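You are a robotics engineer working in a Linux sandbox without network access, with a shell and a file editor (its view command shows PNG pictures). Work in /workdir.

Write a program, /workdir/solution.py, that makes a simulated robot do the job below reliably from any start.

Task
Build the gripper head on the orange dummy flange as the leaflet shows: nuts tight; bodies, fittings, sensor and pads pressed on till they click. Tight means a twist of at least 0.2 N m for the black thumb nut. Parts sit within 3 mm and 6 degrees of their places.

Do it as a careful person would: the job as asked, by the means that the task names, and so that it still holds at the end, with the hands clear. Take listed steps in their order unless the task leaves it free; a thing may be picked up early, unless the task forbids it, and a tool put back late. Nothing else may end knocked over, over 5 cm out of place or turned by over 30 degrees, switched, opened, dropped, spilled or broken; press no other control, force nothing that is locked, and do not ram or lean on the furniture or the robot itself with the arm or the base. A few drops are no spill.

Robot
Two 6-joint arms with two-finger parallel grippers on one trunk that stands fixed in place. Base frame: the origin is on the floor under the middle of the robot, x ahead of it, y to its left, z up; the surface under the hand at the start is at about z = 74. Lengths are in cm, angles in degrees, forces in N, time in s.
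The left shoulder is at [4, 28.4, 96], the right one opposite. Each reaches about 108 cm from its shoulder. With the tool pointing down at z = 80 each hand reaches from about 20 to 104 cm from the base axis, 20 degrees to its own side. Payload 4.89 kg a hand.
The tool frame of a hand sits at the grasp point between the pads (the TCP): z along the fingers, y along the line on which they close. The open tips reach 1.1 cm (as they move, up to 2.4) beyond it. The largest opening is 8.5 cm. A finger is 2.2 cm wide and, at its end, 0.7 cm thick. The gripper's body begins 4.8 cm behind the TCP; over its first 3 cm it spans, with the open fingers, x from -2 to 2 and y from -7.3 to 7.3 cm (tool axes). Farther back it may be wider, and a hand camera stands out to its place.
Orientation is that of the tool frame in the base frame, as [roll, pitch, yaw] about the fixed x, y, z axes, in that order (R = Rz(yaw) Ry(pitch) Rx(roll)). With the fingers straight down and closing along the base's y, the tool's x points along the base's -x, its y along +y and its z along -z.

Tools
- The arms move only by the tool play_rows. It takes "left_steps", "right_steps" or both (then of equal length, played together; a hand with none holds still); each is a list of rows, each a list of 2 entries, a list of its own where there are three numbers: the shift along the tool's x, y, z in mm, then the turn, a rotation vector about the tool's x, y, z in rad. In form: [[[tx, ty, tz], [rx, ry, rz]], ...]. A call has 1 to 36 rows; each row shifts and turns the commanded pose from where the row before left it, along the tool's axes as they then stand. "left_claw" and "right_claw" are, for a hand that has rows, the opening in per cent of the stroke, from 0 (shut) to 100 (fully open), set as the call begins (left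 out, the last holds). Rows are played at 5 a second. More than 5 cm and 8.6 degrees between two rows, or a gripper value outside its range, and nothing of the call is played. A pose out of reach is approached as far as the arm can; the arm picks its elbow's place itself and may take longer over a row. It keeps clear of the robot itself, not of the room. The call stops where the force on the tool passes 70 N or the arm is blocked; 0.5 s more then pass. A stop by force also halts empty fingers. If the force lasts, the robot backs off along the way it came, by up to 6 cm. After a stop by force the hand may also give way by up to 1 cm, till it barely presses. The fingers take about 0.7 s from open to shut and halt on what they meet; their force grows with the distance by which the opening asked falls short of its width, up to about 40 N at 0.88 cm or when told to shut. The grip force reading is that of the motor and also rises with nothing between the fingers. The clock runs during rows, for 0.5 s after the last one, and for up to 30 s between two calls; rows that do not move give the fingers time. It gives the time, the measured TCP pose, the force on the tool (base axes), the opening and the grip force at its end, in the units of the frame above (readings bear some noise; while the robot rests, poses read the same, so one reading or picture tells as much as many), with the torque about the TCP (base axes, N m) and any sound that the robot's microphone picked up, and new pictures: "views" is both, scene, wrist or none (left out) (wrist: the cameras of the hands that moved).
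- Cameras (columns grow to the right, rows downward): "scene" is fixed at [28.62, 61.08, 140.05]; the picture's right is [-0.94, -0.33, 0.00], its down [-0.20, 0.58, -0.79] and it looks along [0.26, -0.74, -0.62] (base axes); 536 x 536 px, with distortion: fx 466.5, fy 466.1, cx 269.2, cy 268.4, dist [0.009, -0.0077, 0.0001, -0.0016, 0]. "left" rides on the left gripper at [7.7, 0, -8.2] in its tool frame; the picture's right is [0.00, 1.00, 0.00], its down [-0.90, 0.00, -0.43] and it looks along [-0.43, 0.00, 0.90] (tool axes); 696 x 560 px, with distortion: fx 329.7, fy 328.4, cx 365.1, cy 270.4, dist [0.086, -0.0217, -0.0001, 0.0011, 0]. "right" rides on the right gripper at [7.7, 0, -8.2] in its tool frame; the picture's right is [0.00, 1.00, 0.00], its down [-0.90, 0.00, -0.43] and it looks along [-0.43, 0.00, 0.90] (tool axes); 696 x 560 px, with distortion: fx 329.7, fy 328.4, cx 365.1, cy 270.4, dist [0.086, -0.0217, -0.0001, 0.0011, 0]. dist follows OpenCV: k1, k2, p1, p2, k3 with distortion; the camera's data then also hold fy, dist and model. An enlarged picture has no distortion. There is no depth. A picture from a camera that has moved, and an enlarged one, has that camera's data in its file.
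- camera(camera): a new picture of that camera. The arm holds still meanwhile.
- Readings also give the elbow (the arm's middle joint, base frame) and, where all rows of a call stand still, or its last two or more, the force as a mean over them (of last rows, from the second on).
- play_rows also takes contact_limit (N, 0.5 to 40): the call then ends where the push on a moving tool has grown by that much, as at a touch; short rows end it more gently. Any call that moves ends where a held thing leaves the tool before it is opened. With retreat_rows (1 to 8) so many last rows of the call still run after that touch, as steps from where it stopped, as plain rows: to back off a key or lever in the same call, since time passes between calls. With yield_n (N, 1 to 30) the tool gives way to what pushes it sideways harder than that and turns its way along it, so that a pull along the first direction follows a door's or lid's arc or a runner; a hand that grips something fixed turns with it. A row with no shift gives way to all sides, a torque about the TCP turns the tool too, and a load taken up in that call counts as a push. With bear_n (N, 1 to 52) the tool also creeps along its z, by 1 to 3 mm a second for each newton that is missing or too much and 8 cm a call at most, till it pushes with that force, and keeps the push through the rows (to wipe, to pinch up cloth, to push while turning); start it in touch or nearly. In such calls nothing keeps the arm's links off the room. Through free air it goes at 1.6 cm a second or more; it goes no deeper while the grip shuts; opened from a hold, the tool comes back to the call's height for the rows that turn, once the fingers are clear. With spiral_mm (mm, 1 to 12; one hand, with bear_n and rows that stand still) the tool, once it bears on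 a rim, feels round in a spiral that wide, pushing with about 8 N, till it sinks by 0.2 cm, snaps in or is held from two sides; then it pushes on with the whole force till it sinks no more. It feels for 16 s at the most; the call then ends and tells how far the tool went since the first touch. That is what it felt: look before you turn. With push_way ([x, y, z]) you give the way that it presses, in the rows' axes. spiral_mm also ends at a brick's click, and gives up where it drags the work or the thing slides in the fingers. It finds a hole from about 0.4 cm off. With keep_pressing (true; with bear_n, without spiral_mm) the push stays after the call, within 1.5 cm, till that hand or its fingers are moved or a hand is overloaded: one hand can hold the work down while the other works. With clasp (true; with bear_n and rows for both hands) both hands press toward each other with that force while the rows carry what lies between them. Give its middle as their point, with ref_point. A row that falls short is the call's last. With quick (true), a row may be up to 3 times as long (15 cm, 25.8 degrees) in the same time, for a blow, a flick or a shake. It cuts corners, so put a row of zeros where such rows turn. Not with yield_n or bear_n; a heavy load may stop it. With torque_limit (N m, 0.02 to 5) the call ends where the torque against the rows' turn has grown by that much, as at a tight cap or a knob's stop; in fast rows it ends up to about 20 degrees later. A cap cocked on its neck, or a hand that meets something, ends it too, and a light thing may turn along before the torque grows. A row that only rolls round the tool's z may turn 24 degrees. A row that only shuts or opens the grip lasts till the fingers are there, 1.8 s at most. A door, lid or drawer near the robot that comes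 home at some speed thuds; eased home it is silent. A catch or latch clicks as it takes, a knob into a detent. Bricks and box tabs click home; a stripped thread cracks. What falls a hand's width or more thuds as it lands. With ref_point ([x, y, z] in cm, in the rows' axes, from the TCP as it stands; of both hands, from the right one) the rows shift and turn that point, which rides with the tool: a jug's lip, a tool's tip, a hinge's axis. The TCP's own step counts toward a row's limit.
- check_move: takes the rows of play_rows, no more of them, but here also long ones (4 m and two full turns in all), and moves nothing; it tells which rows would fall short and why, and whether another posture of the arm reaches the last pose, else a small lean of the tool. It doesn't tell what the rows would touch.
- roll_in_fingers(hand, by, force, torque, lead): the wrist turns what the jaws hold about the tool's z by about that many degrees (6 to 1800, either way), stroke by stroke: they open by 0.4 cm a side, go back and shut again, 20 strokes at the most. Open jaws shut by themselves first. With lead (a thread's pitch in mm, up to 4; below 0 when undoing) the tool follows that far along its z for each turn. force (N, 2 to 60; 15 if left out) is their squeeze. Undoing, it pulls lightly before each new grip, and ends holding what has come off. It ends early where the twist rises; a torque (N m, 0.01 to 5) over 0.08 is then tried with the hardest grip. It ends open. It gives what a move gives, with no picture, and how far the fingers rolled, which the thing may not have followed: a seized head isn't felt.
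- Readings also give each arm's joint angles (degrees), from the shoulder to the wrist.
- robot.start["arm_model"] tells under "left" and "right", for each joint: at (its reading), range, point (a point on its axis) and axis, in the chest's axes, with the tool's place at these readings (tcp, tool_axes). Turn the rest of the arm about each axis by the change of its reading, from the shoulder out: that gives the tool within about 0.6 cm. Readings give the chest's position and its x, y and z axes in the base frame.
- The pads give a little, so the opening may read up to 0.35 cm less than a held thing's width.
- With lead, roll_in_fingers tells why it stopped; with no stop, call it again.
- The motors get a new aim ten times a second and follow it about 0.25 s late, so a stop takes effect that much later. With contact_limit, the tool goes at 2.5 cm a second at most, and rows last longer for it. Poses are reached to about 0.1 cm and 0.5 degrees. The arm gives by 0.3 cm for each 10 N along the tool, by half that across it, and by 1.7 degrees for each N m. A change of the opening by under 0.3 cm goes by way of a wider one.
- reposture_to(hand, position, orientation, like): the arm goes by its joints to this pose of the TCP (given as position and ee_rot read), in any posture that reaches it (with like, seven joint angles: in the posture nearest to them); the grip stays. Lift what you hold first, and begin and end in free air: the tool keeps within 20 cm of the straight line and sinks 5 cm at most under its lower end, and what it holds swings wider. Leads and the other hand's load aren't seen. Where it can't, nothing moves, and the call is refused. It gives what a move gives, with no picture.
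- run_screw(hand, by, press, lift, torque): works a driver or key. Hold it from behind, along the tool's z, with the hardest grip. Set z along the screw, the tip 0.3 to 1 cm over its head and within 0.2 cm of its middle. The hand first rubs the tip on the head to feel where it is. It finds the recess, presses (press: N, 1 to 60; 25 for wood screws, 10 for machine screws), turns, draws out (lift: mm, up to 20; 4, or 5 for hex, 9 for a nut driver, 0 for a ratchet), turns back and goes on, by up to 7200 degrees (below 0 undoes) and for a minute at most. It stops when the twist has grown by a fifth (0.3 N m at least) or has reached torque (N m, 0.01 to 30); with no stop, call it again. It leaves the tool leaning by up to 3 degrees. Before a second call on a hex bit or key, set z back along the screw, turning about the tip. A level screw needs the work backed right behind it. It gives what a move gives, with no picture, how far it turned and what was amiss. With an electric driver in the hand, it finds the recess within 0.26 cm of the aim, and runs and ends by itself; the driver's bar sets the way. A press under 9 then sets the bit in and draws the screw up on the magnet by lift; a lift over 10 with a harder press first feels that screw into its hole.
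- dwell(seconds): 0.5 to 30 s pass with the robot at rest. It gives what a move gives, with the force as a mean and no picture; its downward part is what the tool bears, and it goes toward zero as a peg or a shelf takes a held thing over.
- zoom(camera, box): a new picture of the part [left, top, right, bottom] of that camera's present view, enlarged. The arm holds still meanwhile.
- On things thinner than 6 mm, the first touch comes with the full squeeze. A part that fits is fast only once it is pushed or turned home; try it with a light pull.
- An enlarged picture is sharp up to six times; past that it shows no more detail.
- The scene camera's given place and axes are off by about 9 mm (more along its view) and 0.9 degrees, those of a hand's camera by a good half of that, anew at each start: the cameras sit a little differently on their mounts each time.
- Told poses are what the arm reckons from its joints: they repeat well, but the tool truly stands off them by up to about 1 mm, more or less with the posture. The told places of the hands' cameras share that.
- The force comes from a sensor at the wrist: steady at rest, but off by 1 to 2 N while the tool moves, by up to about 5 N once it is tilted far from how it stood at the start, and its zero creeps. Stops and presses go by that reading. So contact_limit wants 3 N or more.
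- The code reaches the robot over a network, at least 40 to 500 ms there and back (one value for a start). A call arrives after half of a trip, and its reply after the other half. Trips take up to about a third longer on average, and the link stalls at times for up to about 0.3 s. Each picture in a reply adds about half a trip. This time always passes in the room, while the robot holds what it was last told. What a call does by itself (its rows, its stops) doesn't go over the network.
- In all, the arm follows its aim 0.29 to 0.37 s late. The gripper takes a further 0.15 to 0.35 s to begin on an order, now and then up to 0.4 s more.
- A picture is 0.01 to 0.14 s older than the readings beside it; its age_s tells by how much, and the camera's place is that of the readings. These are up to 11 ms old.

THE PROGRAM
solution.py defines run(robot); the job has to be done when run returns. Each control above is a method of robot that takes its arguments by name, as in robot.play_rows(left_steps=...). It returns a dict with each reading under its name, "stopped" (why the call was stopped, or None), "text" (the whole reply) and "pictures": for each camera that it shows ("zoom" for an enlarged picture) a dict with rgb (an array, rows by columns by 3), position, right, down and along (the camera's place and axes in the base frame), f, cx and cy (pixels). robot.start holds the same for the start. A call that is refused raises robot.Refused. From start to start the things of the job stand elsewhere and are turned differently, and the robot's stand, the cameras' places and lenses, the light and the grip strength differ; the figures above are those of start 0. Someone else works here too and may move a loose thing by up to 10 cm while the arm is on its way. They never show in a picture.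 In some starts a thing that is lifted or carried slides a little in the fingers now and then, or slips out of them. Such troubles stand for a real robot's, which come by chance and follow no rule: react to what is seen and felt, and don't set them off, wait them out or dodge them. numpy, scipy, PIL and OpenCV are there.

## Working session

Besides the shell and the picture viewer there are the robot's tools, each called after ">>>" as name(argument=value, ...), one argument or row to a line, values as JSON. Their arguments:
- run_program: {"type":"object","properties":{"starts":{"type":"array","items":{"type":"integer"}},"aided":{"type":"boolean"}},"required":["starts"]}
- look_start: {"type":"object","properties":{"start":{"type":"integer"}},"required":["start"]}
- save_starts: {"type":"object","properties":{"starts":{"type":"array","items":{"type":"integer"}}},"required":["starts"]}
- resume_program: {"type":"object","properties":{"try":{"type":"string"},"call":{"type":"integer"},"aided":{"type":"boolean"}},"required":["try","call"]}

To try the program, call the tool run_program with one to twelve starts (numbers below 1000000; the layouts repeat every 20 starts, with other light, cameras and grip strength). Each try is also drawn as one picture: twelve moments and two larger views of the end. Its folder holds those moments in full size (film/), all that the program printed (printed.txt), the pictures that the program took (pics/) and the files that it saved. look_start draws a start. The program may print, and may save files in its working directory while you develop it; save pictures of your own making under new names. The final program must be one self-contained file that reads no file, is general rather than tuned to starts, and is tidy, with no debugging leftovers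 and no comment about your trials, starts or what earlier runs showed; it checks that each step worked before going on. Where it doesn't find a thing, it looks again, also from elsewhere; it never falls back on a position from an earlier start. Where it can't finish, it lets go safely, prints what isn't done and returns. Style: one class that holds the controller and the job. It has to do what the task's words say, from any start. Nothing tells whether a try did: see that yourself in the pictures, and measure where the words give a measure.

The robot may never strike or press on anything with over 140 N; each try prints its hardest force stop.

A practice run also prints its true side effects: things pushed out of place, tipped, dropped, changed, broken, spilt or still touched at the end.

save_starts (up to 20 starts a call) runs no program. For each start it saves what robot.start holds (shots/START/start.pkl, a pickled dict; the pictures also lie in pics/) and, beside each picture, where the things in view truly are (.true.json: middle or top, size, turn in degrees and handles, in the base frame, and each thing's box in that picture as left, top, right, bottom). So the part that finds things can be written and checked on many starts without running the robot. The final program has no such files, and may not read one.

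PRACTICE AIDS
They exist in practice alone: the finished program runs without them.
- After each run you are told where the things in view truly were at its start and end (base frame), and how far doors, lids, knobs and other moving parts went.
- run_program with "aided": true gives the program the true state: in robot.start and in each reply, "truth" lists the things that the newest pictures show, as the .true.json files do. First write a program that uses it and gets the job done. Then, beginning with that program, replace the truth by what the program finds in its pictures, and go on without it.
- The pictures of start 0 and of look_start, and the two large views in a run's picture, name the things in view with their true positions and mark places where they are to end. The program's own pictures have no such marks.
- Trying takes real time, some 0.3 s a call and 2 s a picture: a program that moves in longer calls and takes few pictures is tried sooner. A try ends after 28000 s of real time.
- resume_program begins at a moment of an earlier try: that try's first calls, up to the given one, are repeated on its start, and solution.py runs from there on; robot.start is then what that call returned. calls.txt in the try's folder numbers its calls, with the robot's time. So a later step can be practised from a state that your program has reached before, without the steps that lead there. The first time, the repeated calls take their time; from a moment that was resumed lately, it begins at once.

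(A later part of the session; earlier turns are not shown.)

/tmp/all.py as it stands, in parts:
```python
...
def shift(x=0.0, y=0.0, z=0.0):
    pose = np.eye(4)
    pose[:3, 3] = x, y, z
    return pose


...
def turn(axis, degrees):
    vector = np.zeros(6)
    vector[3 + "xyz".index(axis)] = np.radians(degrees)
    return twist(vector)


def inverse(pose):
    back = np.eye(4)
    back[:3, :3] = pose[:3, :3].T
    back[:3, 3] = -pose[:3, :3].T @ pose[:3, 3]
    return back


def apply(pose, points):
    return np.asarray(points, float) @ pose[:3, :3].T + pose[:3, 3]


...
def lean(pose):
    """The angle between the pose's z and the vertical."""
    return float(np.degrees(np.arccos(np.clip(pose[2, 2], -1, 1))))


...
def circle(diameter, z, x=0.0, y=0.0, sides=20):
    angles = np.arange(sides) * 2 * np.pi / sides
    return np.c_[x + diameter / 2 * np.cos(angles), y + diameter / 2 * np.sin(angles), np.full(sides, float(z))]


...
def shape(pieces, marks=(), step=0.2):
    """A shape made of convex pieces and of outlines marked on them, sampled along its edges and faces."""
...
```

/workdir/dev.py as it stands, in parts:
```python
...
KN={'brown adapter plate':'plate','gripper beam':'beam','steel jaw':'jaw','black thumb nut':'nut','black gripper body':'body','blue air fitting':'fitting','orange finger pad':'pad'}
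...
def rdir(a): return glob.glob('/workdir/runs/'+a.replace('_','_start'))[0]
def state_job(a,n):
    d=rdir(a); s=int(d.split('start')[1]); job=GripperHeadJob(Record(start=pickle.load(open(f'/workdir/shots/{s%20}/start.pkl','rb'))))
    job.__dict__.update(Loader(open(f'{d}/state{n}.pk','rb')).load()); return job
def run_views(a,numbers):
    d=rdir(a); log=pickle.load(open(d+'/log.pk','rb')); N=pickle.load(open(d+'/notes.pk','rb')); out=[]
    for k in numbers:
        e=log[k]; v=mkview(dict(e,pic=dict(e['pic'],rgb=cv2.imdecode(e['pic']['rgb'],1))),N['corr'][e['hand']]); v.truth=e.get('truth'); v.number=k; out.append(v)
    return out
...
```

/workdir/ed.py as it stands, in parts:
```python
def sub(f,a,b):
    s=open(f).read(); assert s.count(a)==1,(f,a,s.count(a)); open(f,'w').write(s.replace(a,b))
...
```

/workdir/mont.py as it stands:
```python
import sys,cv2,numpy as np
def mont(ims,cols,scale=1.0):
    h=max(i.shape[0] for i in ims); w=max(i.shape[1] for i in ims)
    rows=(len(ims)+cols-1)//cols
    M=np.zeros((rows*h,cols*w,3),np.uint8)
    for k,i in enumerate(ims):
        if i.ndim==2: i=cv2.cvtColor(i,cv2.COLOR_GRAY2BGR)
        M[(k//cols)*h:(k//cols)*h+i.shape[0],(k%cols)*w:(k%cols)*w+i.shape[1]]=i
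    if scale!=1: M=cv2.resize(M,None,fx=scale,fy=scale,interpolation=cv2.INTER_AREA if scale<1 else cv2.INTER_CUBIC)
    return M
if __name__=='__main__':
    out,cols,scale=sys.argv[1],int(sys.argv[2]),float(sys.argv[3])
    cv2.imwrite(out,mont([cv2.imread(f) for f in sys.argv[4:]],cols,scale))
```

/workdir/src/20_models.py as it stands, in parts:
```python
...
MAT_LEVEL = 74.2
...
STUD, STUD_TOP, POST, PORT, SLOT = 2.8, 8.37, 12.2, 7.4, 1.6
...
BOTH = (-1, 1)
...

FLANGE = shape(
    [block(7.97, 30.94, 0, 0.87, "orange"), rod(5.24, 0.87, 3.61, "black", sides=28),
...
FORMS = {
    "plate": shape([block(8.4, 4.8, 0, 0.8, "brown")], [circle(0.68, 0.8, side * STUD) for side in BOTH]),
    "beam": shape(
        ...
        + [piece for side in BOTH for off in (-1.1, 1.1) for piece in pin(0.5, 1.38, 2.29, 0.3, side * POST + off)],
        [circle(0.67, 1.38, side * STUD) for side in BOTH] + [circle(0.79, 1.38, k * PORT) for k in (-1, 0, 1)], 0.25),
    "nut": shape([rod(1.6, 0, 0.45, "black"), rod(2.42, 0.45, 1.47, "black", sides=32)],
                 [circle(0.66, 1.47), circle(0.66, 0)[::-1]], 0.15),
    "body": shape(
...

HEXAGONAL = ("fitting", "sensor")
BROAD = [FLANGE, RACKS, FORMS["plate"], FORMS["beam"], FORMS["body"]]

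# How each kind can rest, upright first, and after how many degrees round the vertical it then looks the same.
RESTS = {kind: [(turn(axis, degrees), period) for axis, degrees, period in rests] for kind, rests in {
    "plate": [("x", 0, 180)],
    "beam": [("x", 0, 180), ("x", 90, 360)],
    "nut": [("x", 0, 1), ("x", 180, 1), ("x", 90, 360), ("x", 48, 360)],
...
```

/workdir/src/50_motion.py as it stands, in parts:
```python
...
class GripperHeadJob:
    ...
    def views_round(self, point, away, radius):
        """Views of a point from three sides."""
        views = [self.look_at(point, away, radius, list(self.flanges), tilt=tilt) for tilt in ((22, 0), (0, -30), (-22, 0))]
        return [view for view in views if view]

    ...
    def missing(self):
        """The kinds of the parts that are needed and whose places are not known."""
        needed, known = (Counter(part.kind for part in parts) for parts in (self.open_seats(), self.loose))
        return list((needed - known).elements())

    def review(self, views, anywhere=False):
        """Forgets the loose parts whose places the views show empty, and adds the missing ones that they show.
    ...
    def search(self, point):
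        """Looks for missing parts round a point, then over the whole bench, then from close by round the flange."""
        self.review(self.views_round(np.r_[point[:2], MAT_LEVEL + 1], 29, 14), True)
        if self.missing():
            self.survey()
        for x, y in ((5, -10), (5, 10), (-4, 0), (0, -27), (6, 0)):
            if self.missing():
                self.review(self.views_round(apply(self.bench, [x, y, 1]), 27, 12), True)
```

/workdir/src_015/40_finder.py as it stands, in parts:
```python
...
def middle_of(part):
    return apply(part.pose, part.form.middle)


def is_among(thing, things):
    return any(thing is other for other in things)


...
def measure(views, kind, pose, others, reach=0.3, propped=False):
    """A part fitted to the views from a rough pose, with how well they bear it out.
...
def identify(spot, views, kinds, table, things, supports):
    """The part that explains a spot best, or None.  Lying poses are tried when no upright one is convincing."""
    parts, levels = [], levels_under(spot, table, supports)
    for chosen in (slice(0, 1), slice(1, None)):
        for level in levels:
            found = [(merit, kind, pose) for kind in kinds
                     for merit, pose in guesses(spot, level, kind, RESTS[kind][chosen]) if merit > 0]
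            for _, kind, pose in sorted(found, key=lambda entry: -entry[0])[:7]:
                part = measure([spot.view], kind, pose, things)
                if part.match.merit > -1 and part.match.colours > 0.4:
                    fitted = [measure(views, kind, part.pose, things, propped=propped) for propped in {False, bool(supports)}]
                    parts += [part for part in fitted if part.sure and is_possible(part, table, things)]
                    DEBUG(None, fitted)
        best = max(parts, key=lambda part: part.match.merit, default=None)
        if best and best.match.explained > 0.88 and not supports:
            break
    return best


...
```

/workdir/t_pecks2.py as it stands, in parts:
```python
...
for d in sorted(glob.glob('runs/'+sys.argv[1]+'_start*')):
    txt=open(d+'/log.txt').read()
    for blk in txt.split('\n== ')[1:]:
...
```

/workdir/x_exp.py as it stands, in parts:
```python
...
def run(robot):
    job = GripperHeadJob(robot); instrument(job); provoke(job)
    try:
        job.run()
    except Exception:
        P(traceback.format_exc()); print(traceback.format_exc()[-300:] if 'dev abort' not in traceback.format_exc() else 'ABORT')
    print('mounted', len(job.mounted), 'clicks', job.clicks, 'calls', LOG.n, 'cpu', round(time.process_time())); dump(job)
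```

>>> run_program(
  starts=[100,101,104,105,106,107,108,113],
  aided=true,
)

```text
start 100: the program ran to its end; ended at 627 s after 239 calls; force stops 0; side effects: none; picture: runs/016_start100/film.png
truly, at the start (base frame, cm): brown adapter plate middle [62.3, 13.3, 74.6], turned -90.0 degrees; gripper beam middle [43.6, -7.2, 75.3], turned 70.0 degrees; steel jaw middle [49.9, -42.2, 76.5], turned -103.0 degrees; steel jaw middle [42.7, -31.4, 76.5], turned -115.0 degrees; steel jaw middle [54.8, -18.3, 76.5], turned -74.0 degrees; steel jaw middle [47.7, -30.4, 76.5], turned 169.0 degrees; black thumb nut middle [39.7, 19.2, 74.9], turned 64.0 degrees; black gripper body middle [49.6, 17.4, 75.7], turned -6.0 degrees; blue air fitting middle [84.5, -43.5, 75.9], turned -142.0 degrees; orange finger pad middle [69.4, -9.0, 75.3], turned 48.0 degrees; orange finger pad middle [52.1, -24.6, 75.3], turned 15.0 degrees; black thumb nut middle [55.1, 3.6, 74.9], turned 54.0 degrees; black gripper body middle [77.7, 14.6, 75.5], turned -171.0 degrees; blue air fitting middle [77.5, -40.2, 75.9], turned 85.0 degrees; orange finger pad middle [46.8, -49.3, 75.3], turned 66.0 degrees; orange finger pad middle [70.7, -40.4, 75.3], turned 41.0 degrees
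truly, at the end (base frame, cm): brown adapter plate middle [62.0, -12.0, 79.2], turned -90.0 degrees; gripper beam middle [55.5, -11.1, 75.6], turned 87.0 degrees; steel jaw middle [49.9, -42.2, 76.5], turned -103.0 degrees; steel jaw middle [42.7, -31.4, 76.5], turned -115.0 degrees; steel jaw middle [51.5, -18.9, 74.8], turned -79.0 degrees; steel jaw middle [47.7, -30.4, 76.5], turned 169.0 degrees; black thumb nut middle [39.7, 19.2, 74.9], turned 64.0 degrees; black gripper body middle [49.6, 17.4, 75.7], turned -6.0 degrees; blue air fitting middle [84.5, -43.5, 75.9], turned -142.0 degrees; orange finger pad middle [69.4, -9.0, 75.3], turned 48.0 degrees; orange finger pad middle [51.1, -24.5, 75.3], turned 6.0 degrees; black thumb nut middle [55.5, 4.3, 75.2], turned 55.0 degrees; black gripper body middle [77.7, 14.6, 75.5], turned -171.0 degrees; blue air fitting middle [77.5, -40.2, 75.9], turned 85.0 degrees; orange finger pad middle [46.8, -49.3, 75.3], turned 66.0 degrees; orange finger pad middle [70.7, -40.4, 75.3], turned 41.0 degrees
166 beam the fingers did not close on the part
237 beam no such part is found
ABORT
mounted 1 clicks 0 calls 239 cpu 517

start 101: the program ran to its end; ended at 272 s after 147 calls; force stops 0; side effects: none; picture: runs/016_start101/film.png
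truly, at the start (base frame, cm): brown adapter plate middle [69.6, 15.7, 74.6], turned -89.0 degrees; gripper beam middle [56.1, -12.1, 75.3], turned -91.0 degrees; steel jaw middle [53.6, -40.5, 76.5], turned 26.0 degrees; steel jaw middle [62.7, -48.9, 76.5], turned -45.0 degrees; steel jaw middle [52.3, -30.8, 76.5], turned -124.0 degrees; steel jaw middle [61.9, -17.7, 76.5], turned 77.0 degrees; black thumb nut middle [61.9, 9.4, 74.9], turned 151.0 degrees; black gripper body middle [51.8, 13.0, 75.7], turned 164.0 degrees; blue air fitting middle [51.8, -46.6, 76.1], turned 34.0 degrees; orange finger pad middle [64.6, -1.7, 75.3], turned 100.0 degrees; orange finger pad middle [66.6, -6.5, 75.3], turned -110.0 degrees; black thumb nut middle [58.5, 20.6, 74.9], turned -117.0 degrees; black gripper body middle [48.9, -6.7, 75.7], turned -158.0 degrees; blue air fitting middle [52.9, -54.5, 75.9], turned -53.0 degrees; orange finger pad middle [63.4, -29.4, 75.3], turned 63.0 degrees; orange finger pad middle [46.3, -37.7, 75.2], turned 1.0 degrees
truly, at the end (base frame, cm): brown adapter plate middle [83.8, -9.9, 76.3], turned -90.0 degrees; gripper beam middle [56.1, -12.1, 75.3], turned -91.0 degrees; steel jaw middle [53.6, -40.5, 76.5], turned 26.0 degrees; steel jaw middle [62.7, -48.9, 76.5], turned -45.0 degrees; steel jaw middle [52.3, -30.8, 76.5], turned -124.0 degrees; steel jaw middle [61.9, -17.7, 76.5], turned 77.0 degrees; black thumb nut middle [61.9, 9.4, 74.9], turned 151.0 degrees; black gripper body middle [51.8, 13.0, 75.7], turned 164.0 degrees; blue air fitting middle [51.8, -46.6, 76.1], turned 34.0 degrees; orange finger pad middle [64.6, -1.7, 75.3], turned 100.0 degrees; orange finger pad middle [66.6, -6.5, 75.3], turned -110.0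 degrees; black thumb nut middle [58.5, 20.6, 74.9], turned -117.0 degrees; black gripper body middle [48.9, -6.7, 75.7], turned -158.0 degrees; blue air fitting middle [52.9, -54.5, 75.9], turned -53.0 degrees; orange finger pad middle [63.4, -29.4, 75.3], turned 63.0 degrees; orange finger pad middle [46.3, -37.7, 75.2], turned 1.0 degrees
145 plate no such part is found
ABORT
mounted 0 clicks 0 calls 147 cpu 55

start 104: the program ran to its end; ended at 228 s after 87 calls; force stops 0; side effects: none; picture: runs/016_start104/film.png
truly, at the start (base frame, cm): brown adapter plate middle [68.6, 2.9, 74.6], turned 66.0 degrees; gripper beam middle [56.8, -29.5, 75.3], turned -99.0 degrees; steel jaw middle [46.0, -29.0, 76.5], turned -150.0 degrees; steel jaw middle [55.9, -60.6, 76.5], turned -76.0 degrees; steel jaw middle [45.7, -46.4, 76.5], turned -78.0 degrees; steel jaw middle [66.3, -46.6, 76.5], turned 158.0 degrees; black thumb nut middle [58.1, -10.5, 74.9], turned -44.0 degrees; black gripper body middle [46.5, -4.1, 75.7], turned 30.0 degrees; blue air fitting middle [73.8, -13.2, 76.1], turned 128.0 degrees; orange finger pad middle [48.7, -57.5, 75.3], turned 53.0 degrees; orange finger pad middle [45.8, -53.3, 75.3], turned -2.0 degrees; black thumb nut middle [54.5, 9.9, 74.9], turned -18.0 degrees; black gripper body middle [58.3, 2.8, 75.7], turned 64.0 degrees; blue air fitting middle [76.0, -22.5, 76.1], turned -173.0 degrees; orange finger pad middle [54.0, -54.6, 75.3], turned 163.0 degrees; orange finger pad middle [47.8, -41.6, 75.3], turned 164.0 degrees
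truly, at the end (base frame, cm): brown adapter plate middle [60.6, -22.2, 75.8], turned -92.0 degrees; gripper beam middle [56.8, -29.5, 75.3], turned -99.0 degrees; steel jaw middle [46.0, -29.0, 76.5], turned -150.0 degrees; steel jaw middle [55.9, -60.6, 76.5], turned -76.0 degrees; steel jaw middle [45.7, -46.4, 76.5], turned -78.0 degrees; steel jaw middle [66.3, -46.6, 76.5], turned 158.0 degrees; black thumb nut middle [58.1, -10.5, 74.9], turned -44.0 degrees; black gripper body middle [46.5, -4.1, 75.7], turned 30.0 degrees; blue air fitting middle [73.8, -13.2, 76.1], turned 128.0 degrees; orange finger pad middle [48.7, -57.5, 75.3], turned 53.0 degrees; orange finger pad middle [45.8, -53.3, 75.3], turned -2.0 degrees; black thumb nut middle [54.5, 9.9, 74.9], turned -18.0 degrees; black gripper body middle [58.3, 2.8, 75.7], turned 64.0 degrees; blue air fitting middle [76.0, -22.5, 76.1], turned -173.0 degrees; orange finger pad middle [54.0, -54.6, 75.3], turned 163.0 degrees; orange finger pad middle [47.8, -41.6, 75.3], turned 164.0 degrees
85 plate the part cannot be reached
ABORT
mounted 0 clicks 0 calls 87 cpu 77

start 105: the program ran to its end; ended at 604 s after 249 calls; force stops 0; side effects: none; picture: runs/016_start105/film.png
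truly, at the start (base frame, cm): brown adapter plate middle [57.6, 10.2, 74.6], turned 121.0 degrees; gripper beam middle [57.7, -13.9, 75.3], turned -83.0 degrees; steel jaw middle [50.5, -27.5, 76.5], turned -29.0 degrees; steel jaw middle [69.1, -43.9, 76.5], turned -37.0 degrees; steel jaw middle [63.7, -53.1, 76.5], turned 156.0 degrees; steel jaw middle [58.2, -42.9, 76.5], turned 140.0 degrees; black thumb nut middle [72.4, 15.6, 74.9], turned 13.0 degrees; black gripper body middle [78.2, 7.4, 75.7], turned -60.0 degrees; blue air fitting middle [59.6, -38.4, 76.1], turned 52.0 degrees; orange finger pad middle [78.6, -18.9, 75.3], turned 107.0 degrees; orange finger pad middle [58.5, -50.0, 75.3], turned -73.0 degrees; black thumb nut middle [71.5, 9.4, 74.9], turned 55.0 degrees; black gripper body middle [49.7, -4.5, 75.7], turned 169.0 degrees; blue air fitting middle [65.1, -6.5, 76.1], turned 22.0 degrees; orange finger pad middle [59.8, -33.6, 75.3], turned 54.0 degrees; orange finger pad middle [66.4, -18.0, 75.3], turned 15.0 degrees
truly, at the end (base frame, cm): brown adapter plate middle [72.0, -12.1, 79.2], turned 90.0 degrees; gripper beam middle [72.0, -11.9, 80.7], turned -90.0 degrees; steel jaw middle [50.5, -27.5, 76.5], turned -29.0 degrees; steel jaw middle [69.1, -43.9, 76.5], turned -37.0 degrees; steel jaw middle [63.7, -53.1, 76.5], turned 156.0 degrees; steel jaw middle [58.2, -42.9, 76.5], turned 140.0 degrees; black thumb nut middle [72.4, 15.6, 74.9], turned 13.0 degrees; black gripper body middle [78.2, 7.4, 75.7], turned -60.0 degrees; blue air fitting middle [59.6, -38.4, 76.1], turned 52.0 degrees; orange finger pad middle [78.6, -18.9, 75.3], turned 107.0 degrees; orange finger pad middle [58.5, -50.0, 75.3], turned -73.0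 degrees; black thumb nut middle [71.5, 9.4, 74.9], turned 55.0 degrees; black gripper body middle [49.7, -4.5, 75.7], turned 169.0 degrees; blue air fitting middle [62.0, -6.4, 75.0], turned 86.0 degrees; orange finger pad middle [59.8, -33.6, 75.3], turned 54.0 degrees; orange finger pad middle [66.3, -18.1, 75.3], turned 13.0 degrees
ABORT
mounted 2 clicks 0 calls 249 cpu 234

start 106: the program ran to its end; ended at 545 s after 233 calls; force stops 0; side effects: none; picture: runs/016_start106/film.png
truly, at the start (base frame, cm): brown adapter plate middle [70.5, 12.5, 74.6], turned 145.0 degrees; gripper beam middle [48.3, -15.7, 75.3], turned -90.0 degrees; steel jaw middle [43.4, -29.2, 76.5], turned -14.0 degrees; steel jaw middle [39.9, -35.0, 76.5], turned 179.0 degrees; steel jaw middle [69.6, -28.7, 76.5], turned 18.0 degrees; steel jaw middle [77.4, -45.0, 76.3], turned -105.0 degrees; black thumb nut middle [54.1, -10.6, 74.9], turned -41.0 degrees; black gripper body middle [46.9, 9.2, 75.7], turned 16.0 degrees; blue air fitting middle [54.3, -21.4, 76.1], turned 157.0 degrees; orange finger pad middle [44.0, -39.9, 75.3], turned -166.0 degrees; orange finger pad middle [48.3, -40.0, 75.3], turned 119.0 degrees; black thumb nut middle [60.0, 20.1, 74.9], turned -170.0 degrees; black gripper body middle [49.6, 20.3, 75.7], turned 152.0 degrees; blue air fitting middle [41.1, -16.8, 76.1], turned -153.0 degrees; orange finger pad middle [53.8, -26.3, 75.3], turned 50.0 degrees; orange finger pad middle [45.5, -44.6, 75.3], turned 46.0 degrees
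truly, at the end (base frame, cm): brown adapter plate middle [62.0, -12.0, 79.2], turned 90.0 degrees; gripper beam middle [56.5, -14.3, 76.2], turned -90.0 degrees; steel jaw middle [43.4, -29.2, 76.5], turned -14.0 degrees; steel jaw middle [39.9, -35.0, 76.5], turned 179.0 degrees; steel jaw middle [69.6, -28.7, 76.5], turned 18.0 degrees; steel jaw middle [77.4, -45.0, 76.3], turned -105.0 degrees; black thumb nut middle [54.1, -10.6, 75.0], turned -41.0 degrees; black gripper body middle [46.9, 9.2, 75.7], turned 16.0 degrees; blue air fitting middle [52.5, -23.3, 75.0], turned 152.0 degrees; orange finger pad middle [44.0, -39.9, 75.3], turned -166.0 degrees; orange finger pad middle [48.3, -40.0, 75.3], turned 119.0 degrees; black thumb nut middle [60.0, 20.1, 74.9], turned -170.0 degrees; black gripper body middle [49.6, 20.3, 75.7], turned 152.0 degrees; blue air fitting middle [41.1, -16.8, 76.1], turned -153.0 degrees; orange finger pad middle [40.9, -6.0, 75.3], turned 180.0 degrees; orange finger pad middle [45.5, -44.6, 75.3], turned 46.0 degrees
230 beam no such part is found
ABORT
mounted 1 clicks 0 calls 233 cpu 229

start 107: the program ran to its end; ended at 1274 s after 465 calls; force stops 0; side effects: none; picture: runs/016_start107/film.png
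truly, at the start (base frame, cm): brown adapter plate middle [49.5, 15.7, 74.6], turned 54.0 degrees; gripper beam middle [58.7, -17.0, 75.3], turned 98.0 degrees; steel jaw middle [80.6, -42.8, 76.5], turned -135.0 degrees; steel jaw middle [58.9, -39.6, 76.5], turned 33.0 degrees; steel jaw middle [79.8, -11.0, 76.5], turned -49.0 degrees; steel jaw middle [54.5, -43.1, 76.5], turned -55.0 degrees; black thumb nut middle [65.9, -6.0, 74.9], turned 156.0 degrees; black gripper body middle [55.9, 5.7, 75.7], turned 36.0 degrees; blue air fitting middle [68.8, -34.4, 76.1], turned -31.0 degrees; orange finger pad middle [51.0, -12.3, 75.3], turned -163.0 degrees; orange finger pad middle [54.6, -35.1, 75.3], turned 47.0 degrees; black thumb nut middle [70.6, 1.2, 74.9], turned -48.0 degrees; black gripper body middle [71.7, 7.6, 75.7], turned -116.0 degrees; blue air fitting middle [59.8, -53.4, 76.1], turned -101.0 degrees; orange finger pad middle [54.4, -54.1, 75.3], turned 48.0 degrees; orange finger pad middle [72.1, -56.0, 75.3], turned -4.0 degrees
truly, at the end (base frame, cm): brown adapter plate middle [72.0, -17.0, 79.2], turned 91.0 degrees; gripper beam middle [71.9, -16.9, 80.7], turned -90.0 degrees; steel jaw middle [80.6, -42.8, 76.5], turned -135.0 degrees; steel jaw middle [58.9, -39.6, 76.5], turned 33.0 degrees; steel jaw middle [79.8, -11.0, 76.5], turned -49.0 degrees; steel jaw middle [54.5, -43.1, 76.5], turned -55.0 degrees; black thumb nut middle [63.9, -5.9, 74.9], turned 127.0 degrees; black gripper body middle [55.9, 5.7, 75.7], turned 36.0 degrees; blue air fitting middle [51.0, -3.0, 75.0], turned 177.0 degrees; orange finger pad middle [51.0, -12.3, 75.3], turned -163.0 degrees; orange finger pad middle [53.7, -38.0, 75.3], turned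 9.0 degrees; black thumb nut middle [70.6, 1.2, 74.9], turned -48.0 degrees; black gripper body middle [71.7, 7.6, 75.7], turned -116.0 degrees; blue air fitting middle [59.8, -53.4, 76.1], turned -101.0 degrees; orange finger pad middle [54.4, -54.1, 75.3], turned 48.0 degrees; orange finger pad middle [72.1, -56.0, 75.3], turned -4.0 degrees
117 plate the part is not where it was
ABORT
mounted 2 clicks 0 calls 465 cpu 467

start 108: the program ran to its end; ended at 1416 s after 637 calls; force stops 0; side effects: none; picture: runs/016_start108/film.png
truly, at the start (base frame, cm): brown adapter plate middle [48.9, 16.2, 74.6], turned -11.0 degrees; gripper beam middle [54.5, -15.3, 75.3], turned 89.0 degrees; steel jaw middle [67.0, -33.2, 76.5], turned -175.0 degrees; steel jaw middle [71.7, -55.5, 76.5], turned -55.0 degrees; steel jaw middle [48.4, -58.7, 76.5], turned 98.0 degrees; steel jaw middle [69.2, -29.4, 76.5], turned 23.0 degrees; black thumb nut middle [73.5, 0.3, 74.8], turned -68.0 degrees; black gripper body middle [46.5, 4.3, 75.7], turned 71.0 degrees; blue air fitting middle [51.2, -50.5, 76.1], turned 98.0 degrees; orange finger pad middle [69.1, -21.6, 75.3], turned -143.0 degrees; orange finger pad middle [58.9, -59.8, 75.3], turned 35.0 degrees; black thumb nut middle [58.7, 12.7, 74.9], turned -83.0 degrees; black gripper body middle [64.0, 0.8, 75.7], turned 24.0 degrees; blue air fitting middle [84.4, -55.8, 75.9], turned -63.0 degrees; orange finger pad middle [50.3, -44.0, 75.3], turned 82.0 degrees; orange finger pad middle [59.3, -54.8, 75.3], turned 127.0 degrees
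truly, at the end (base frame, cm): brown adapter plate middle [62.0, -22.1, 79.2], turned 90.0 degrees; gripper beam middle [62.1, -21.9, 80.7], turned 90.0 degrees; steel jaw middle [67.0, -33.2, 76.5], turned -175.0 degrees; steel jaw middle [71.7, -55.5, 76.5], turned -55.0 degrees; steel jaw middle [48.4, -58.7, 76.5], turned 98.0 degrees; steel jaw middle [69.2, -29.4, 76.5], turned 23.0 degrees; black thumb nut middle [73.5, 0.3, 74.8], turned -68.0 degrees; black gripper body middle [46.5, 4.3, 75.7], turned 71.0 degrees; blue air fitting middle [51.2, -50.5, 76.1], turned 98.0 degrees; orange finger pad middle [69.1, -21.6, 75.3], turned -143.0 degrees; orange finger pad middle [58.9, -59.8, 75.3], turned 35.0 degrees; black thumb nut middle [58.7, 12.7, 74.9], turned -83.0 degrees; black gripper body middle [64.0, 0.8, 75.7], turned 24.0 degrees; blue air fitting middle [84.4, -55.8, 75.9], turned -63.0 degrees; orange finger pad middle [50.3, -44.0, 75.3], turned 82.0 degrees; orange finger pad middle [59.3, -54.8, 75.3], turned 127.0 degrees
278 beam the part does not go right down
371 beam the part does not go right down
437 beam the part does not go right down
503 beam the part does not go right down
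569 beam the part does not go right down
635 beam the part does not go right down
ABORT
mounted 1 clicks 0 calls 637 cpu 474

start 113: the program ran to its end; ended at 500 s after 195 calls; force stops 0; side effects: none; picture: runs/016_start113/film.png
truly, at the start (base frame, cm): brown adapter plate middle [49.2, 27.1, 74.6], turned -18.0 degrees; gripper beam middle [53.6, -10.8, 75.3], turned -90.0 degrees; steel jaw middle [66.4, -32.3, 76.5], turned -136.0 degrees; steel jaw middle [59.4, -5.5, 76.5], turned -67.0 degrees; steel jaw middle [48.0, -26.1, 76.5], turned 102.0 degrees; steel jaw middle [64.2, -49.7, 76.5], turned 44.0 degrees; black thumb nut middle [65.8, 16.0, 74.9], turned 164.0 degrees; black gripper body middle [46.8, -5.3, 75.7], turned -73.0 degrees; blue air fitting middle [49.4, -39.0, 76.1], turned 5.0 degrees; orange finger pad middle [55.2, -50.7, 75.3], turned -41.0 degrees; orange finger pad middle [54.2, -35.1, 75.3], turned 162.0 degrees; black thumb nut middle [72.9, -7.8, 74.9], turned -20.0 degrees; black gripper body middle [54.7, 15.2, 75.7], turned -31.0 degrees; blue air fitting middle [56.6, -43.5, 75.0], turned -90.0 degrees; orange finger pad middle [61.1, -15.8, 75.3], turned 10.0 degrees; orange finger pad middle [45.7, -15.8, 75.3], turned 97.0 degrees
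truly, at the end (base frame, cm): brown adapter plate middle [67.0, -12.0, 79.2], turned -91.0 degrees; gripper beam middle [60.0, -15.4, 75.3], turned -90.0 degrees; steel jaw middle [66.4, -32.3, 76.5], turned -136.0 degrees; steel jaw middle [56.8, -6.6, 74.8], turned -66.0 degrees; steel jaw middle [48.0, -26.1, 76.5], turned 102.0 degrees; steel jaw middle [64.2, -49.7, 76.5], turned 44.0 degrees; black thumb nut middle [65.8, 16.0, 74.9], turned 164.0 degrees; black gripper body middle [46.8, -5.3, 75.7], turned -73.0 degrees; blue air fitting middle [49.4, -39.0, 76.1], turned 5.0 degrees; orange finger pad middle [55.2, -50.7, 75.3], turned -41.0 degrees; orange finger pad middle [54.2, -35.1, 75.3], turned 162.0 degrees; black thumb nut middle [72.9, -7.8, 74.9], turned -20.0 degrees; black gripper body middle [54.9, 15.1, 75.7], turned -34.0 degrees; blue air fitting middle [56.6, -43.5, 75.0], turned -90.0 degrees; orange finger pad middle [56.9, -16.3, 75.3], turned 13.0 degrees; orange finger pad middle [45.7, -15.8, 75.3], turned 97.0 degrees
192 beam no such part is found
ABORT
mounted 1 clicks 0 calls 195 cpu 214
```

```bash
cd /workdir; cat > t_drops.py <<'E'
from dev import *
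# t_drops.py run : outcome of each drop
for d in sorted(glob.glob('runs/'+sys.argv[1].replace('_','_start')+'*')):
    if not os.path.exists(d+'/log.pk'): print(d,'no log'); continue
    log=pickle.load(open(d+'/log.pk','rb')); B=inverse(pickle.load(open(d+'/notes.pk','rb'))['bench']); out=[]; n=0
    for l in open(d+'/log.txt'):
        m=re.match(r'(\d+) \d+s',l); n=int(m[1]) if m else n
        if l.startswith('=='):
            w=l.split(); 
            if w[3]=='None': out.append(f'{w[1]}:NONE'); continue
            kind=w[3]; src=np.array(re.search(r'from \[(.*?)\]',l)[1].split(),float)
            if 'DETOUR' in l or int(w[5])>20 or float(w[8])>70: out.append(f"{w[1]}:{kind[:3]}{w[5]}{'D' if 'DETOUR' in l else ''}c{w[8]}")
        elif l.startswith('!!'):
            if 'slipped' in l:
                before=[t for e in log if e['call']<n for t in e['truth'] or []]; after=[t for e in log if e['call']>n for t in e['truth'] or [] if KN.get(t['name'])==kind and not any(b['centre']==t['centre'] for b in before)]
                t=after[0] if after else None
                out.append(f'\n   {n} {kind} fell '+(f"{apply(B,t['centre']).round(1)} tilt {t['tilt']} yaw {t['yaw']:.0f}" if t else '?')+' ->')
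            else: out.append(f'{n}!'+l[3:].strip().replace('the part ',''))
    print(d[5:],' '.join(out))
E
python t_drops.py 016
```

```text
016_start100 
   54 plate fell [0.1 0.  5. ] tilt 0 yaw -90 -> 
   73 beam fell [-15.5   4.2   1.1] tilt 0 yaw 74 -> 
   91 beam fell [-6.4  0.9  1.4] tilt 157 yaw 87 -> 160:bea90Dc475 166!the fingers did not close on the part 237:NONE 236!no such part is found
016_start101 
   53 plate fell [7.8 4.5 0.4] tilt 180 yaw -107 -> 
   78 plate fell [11.9  2.1  2.1] tilt 131 yaw -90 -> 145:NONE 144!no such part is found
016_start104 
   54 plate fell [ 8.3 19.5  0.4] tilt 180 yaw -146 -> 
   72 plate fell [-6.4 -0.2  1.6] tilt 155 yaw -92 -> 85:NONE 84!cannot be reached
016_start105 
   52 plate fell [-13.7  21.2   0.4] tilt 0 yaw 117 -> 
   70 plate fell [-9.2 14.2  0.4] tilt 0 yaw 108 -> 
   103 beam fell [-5.9 -0.2  2.8] tilt 6 yaw -89 -> 170:bea6Dc107 
   181 beam fell [-21.1  24.    1.1] tilt 0 yaw -134 -> 
   225 beam fell [-11.2  12.7   1.1] tilt 0 yaw -114 ->
016_start106 
   54 plate fell [ 5.  16.8  1. ] tilt 15 yaw 171 -> 
   72 plate fell [ 8.1 13.3  0.4] tilt 0 yaw 107 -> 
   124 beam fell [-11.7  -3.1   1.1] tilt 0 yaw -90 -> 131:pad0Dc23 
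   161 beam fell [-5.5 -2.3  2. ] tilt 40 yaw -90 -> 230:NONE 229!no such part is found
016_start107 
   53 plate fell [-6.4 -3.5  1. ] tilt 170 yaw -77 -> 67:pla10c98 
   78 plate fell [-17.4 -17.1   1.7] tilt 163 yaw 50 -> 116!is not where it was 
   174 beam fell [-11.4  -4.6   1.1] tilt 151 yaw 91 -> 
   223 beam fell [-4.9 -2.5  1.5] tilt 179 yaw 88 -> 260:fit93Dc85 279:bea1Dc103 
   286 beam fell [-5.  -2.8  1.5] tilt 179 yaw 90 -> 317:bea1Dc101 
   324 beam fell [-5.1 -3.1  1.5] tilt 179 yaw 89 -> 331:bea1Dc104 
   338 beam fell [-6.5 -3.7  1.5] tilt 177 yaw 96 -> 
   410 beam fell [-7.1  1.3  5.8] tilt 9 yaw 165 ->
016_start108 
   52 plate fell [-12.4  36.4   0.4] tilt 0 yaw -16 -> 
   71 plate fell [-4.3 17.8  1.8] tilt 20 yaw 29 -> 103:pla13Dc147 
   148 beam fell [-11.2  -0.6   1.5] tilt 179 yaw 86 -> 
   228 beam fell [ 0.  -0.1  6.5] tilt 180 yaw 90 -> 277!does not go right down 
   320 beam fell [0.  0.  6.5] tilt 180 yaw 90 -> 370!does not go right down 436!does not go right down 502!does not go right down 568!does not go right down 634!does not go right down
016_start113 
   53 plate fell [-15.5  34.3   0.4] tilt 0 yaw -24 -> 
   71 plate fell [-8.6 31.9  0.4] tilt 0 yaw -37 -> 78:pla0Dc161 
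   122 beam fell [-7.  -3.4  1.1] tilt 151 yaw -90 -> 192:NONE 191!no such part is found
```

```bash
cd /workdir; grep -E 'take beam|found beam' runs/016_start108/log.txt | head -4; grep -E 'take beam|found beam' runs/016_start107/log.txt | head -4; cat > t_at.py <<'E'
from dev import *
# t_at.py scale cols run:call ... : the views right after these calls
ims=[]
for a in sys.argv[3:]:
    r,c,*n=a.split(':'); log=pickle.load(open(rdir(r)+'/log.pk','rb'))
    for k,e in [(k,e) for k,e in enumerate(log) if e['call']>=int(c)][:int(n[0]) if n else 1]:
        im=cv2.imdecode(e['pic']['rgb'],1)[...,::-1].copy(); cv2.putText(im,f'{r} v{k} c{e["call"]}',(5,25),0,.9,(0,255,255),2); ims.append(im)
cv2.imwrite('v/a.png',mont(ims,int(sys.argv[2]),float(sys.argv[1])))
E
python t_at.py .6 3 016_108:220 016_107:215 016_113:125 016_106:164 016_104:80 016_101:80
```

```text
    * found beam v21 at [54.5 -15.3 75.4] lean 0 e 0.86 x 0.99 c 1.00 L 583
    * take beam v52 d [0.06 0.02 -0.02] r [-0.0 -0.1 -0.2] e 0.97 x 0.99 c 1.00 L 75
    * found beam v70 at [50.9 -22.7 76.3] lean 0 e 0.77 x 0.91 c 1.00 L 512
    * take beam v86 d [0.02 0.08 -0.23] r [-0.0 0.3 0.3] e 0.84 x 0.99 c 1.00 L 76
    * found beam v21 at [58.8 -17.0 75.3] lean 0 e 0.96 x 0.99 c 1.00 L 433
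    * take beam v68 d [-0.06 -0.09 0.01] r [0.0 -0.1 0.2] e 0.97 x 1.00 c 1.00 L 76
    * found beam v86 at [60.3 -21.5 75.6] lean 6 e 0.68 x 0.76 c 1.00 L 380
    * take beam v87 d [-0.21 -0.02 0.23] r [0.0 0.0 -0.2] e 0.71 x 0.83 c 1.00 L 76
```

View /workdir/v/a.png

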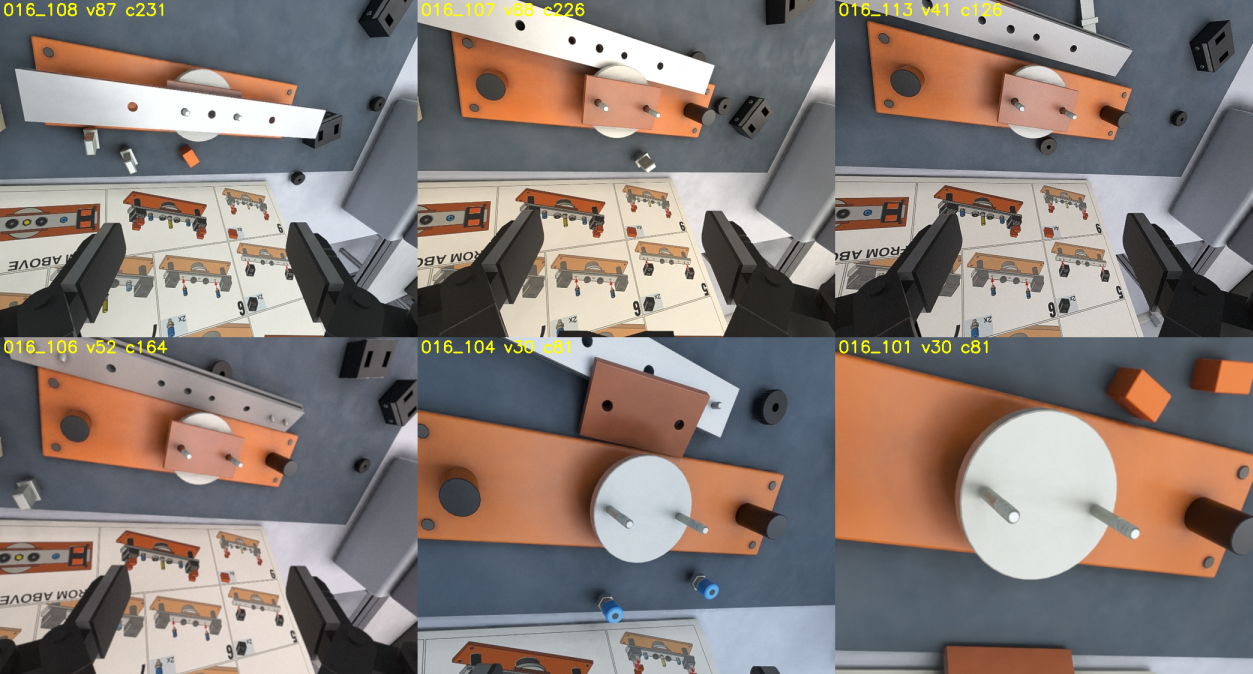

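```bash
cd /workdir; cat > e1.py <<'E'
from ed import *
f='src/20_models.py'
sub(f,'''FLANGE = shape(''','''def bore(diameter, height, x=0.0):
    """The two mouths of a hole that goes right through."""
    return [circle(diameter, height, x), circle(diameter, 0, x)[::-1]]


FLANGE = shape(''')
sub(f,'[circle(0.68, 0.8, side * STUD) for side in BOTH]),','bore(0.68, 0.8, -STUD) + bore(0.68, 0.8, STUD)),')
sub(f,'[circle(0.67, 1.38, side * STUD) for side in BOTH] + [circle(0.79, 1.38, k * PORT) for k in (-1, 0, 1)], 0.25),',
 '[mouth for x in (-PORT, -STUD, 0, STUD, PORT) for mouth in bore(0.67 if abs(x) == STUD else 0.79, 1.38, x)], 0.25),')
sub(f,''', sides=32)],
                 [circle(0.66, 1.47), circle(0.66, 0)[::-1]], 0.15),''',''', sides=32)], bore(0.66, 1.47), 0.15),''')
sub(f,'''    "plate": [("x", 0, 180)],
    "beam": [("x", 0, 180), ("x", 90, 360)],''','''    "plate": [("x", 0, 180), ("x", 25, 360), ("x", 55, 360), ("y", 25, 360)],
    "beam": [("x", 0, 180), ("x", 45, 360), ("x", 90, 360), ("x", 151, 360)],''')
sub(f,"# How each kind can rest, upright first,","# How each kind can rest or lean, upright first,")
sub(f,'HEXAGONAL = (','BEAM_OVER = shift(z=1.38) @ turn("x", 180)\nHEXAGONAL = (')
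f='src/40_finder.py'
sub(f,'''                    parts += [part for part in fitted if''','''                    fitted += [measure(views, kind, part.pose @ BEAM_OVER, things) for part in fitted if kind == "beam" and part.sure]
                    parts += [part for part in fitted if''')
f='src/50_motion.py'
sub(f,'''        self.review(self.views_round(np.r_[point[:2], MAT_LEVEL + 1], 29, 14), True)''','''        self.review(self.views_round(np.r_[point[:2], MAT_LEVEL + 1], 29, 23 if "beam" in self.missing() else 14), True)''')
E
python e1.py; cat > t_refind.py <<'E'
from dev import *
# t_refind.py run[_start] : replays the looks after each setback with the present finder
for d in sorted(sum((glob.glob('runs/'+a.replace('_','_start')+'*') for a in sys.argv[1:]),[])):
    a=d[5:].replace('start',''); log=pickle.load(open(d+'/log.pk','rb')); n=0; ev=[]
    for l in open(d+'/log.txt'):
        m=re.match(r'(\d+) \d+s',l); n=int(m[1]) if m else n
        if l.startswith('!!') and 'slipped' in l: ev.append([n,9999])
        if l.startswith('==') and ev and ev[-1][1]==9999: ev[-1][1]=int(l.split()[1])
    for n,end in ev:
        if not os.path.exists(f'{d}/state{n}.pk'): continue
        job=state_job(a,n); ks=[k for k,e in enumerate(log) if n<e['call']<=end][:33]; t=time.time(); old=list(job.loose); want=job.missing()
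        first=len(ks)%3==0 and len(ks)>=15 and any(x[0]=='done' and x[1]==ks[2] for x in pickle.load(open(d+'/notes.pk','rb'))['notes'])
        if any(x[0]=='done' and x[1]==ks[2] for x in pickle.load(open(d+'/notes.pk','rb'))['notes']): ks=ks[3:]
        groups=[g for g in (ks[:3],ks[3:15],ks[15:18],ks[18:21],ks[21:24],ks[24:27],ks[27:30]) if g]; used=0
        for g in groups:
            if job.missing(): job.review(run_views(a,g),True); used+=1
        tr=[t_ for k in ks for t_ in log[k]['truth'] or []]; out=[]
        for p in job.loose:
            if not is_among(p,old):
                c=min([x for x in tr if KN.get(x['name'],'sensor')==p.kind],key=lambda x:np.linalg.norm(x['centre']-middle_of(p)),default=None)
                out.append(f"{p.kind} {lean(p.pose):.0f}"+(f"/{c['tilt']} err {np.linalg.norm(c['centre']-middle_of(p)):.1f}" if c else '')+f' e{p.match.edges:.2f}')
        print(a,n,want,'stage',used,'/',len(groups),out,'MISSING' if job.missing() else '',job.missing() or '',f'{time.time()-t:.0f}s',flush=True)
E
export OMP_NUM_THREADS=1; python t_refind.py 016_100 016_101 016_104 016_105 016_106 > o1.txt 2>&1 & python t_refind.py 016_107 016_108 016_113 > o2.txt 2>&1; wait; cat o1.txt o2.txt
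```

```text
Still running in the background as job /tmp/bash_jobs.1000/0d3e8458ea09 (pid 6155).
```

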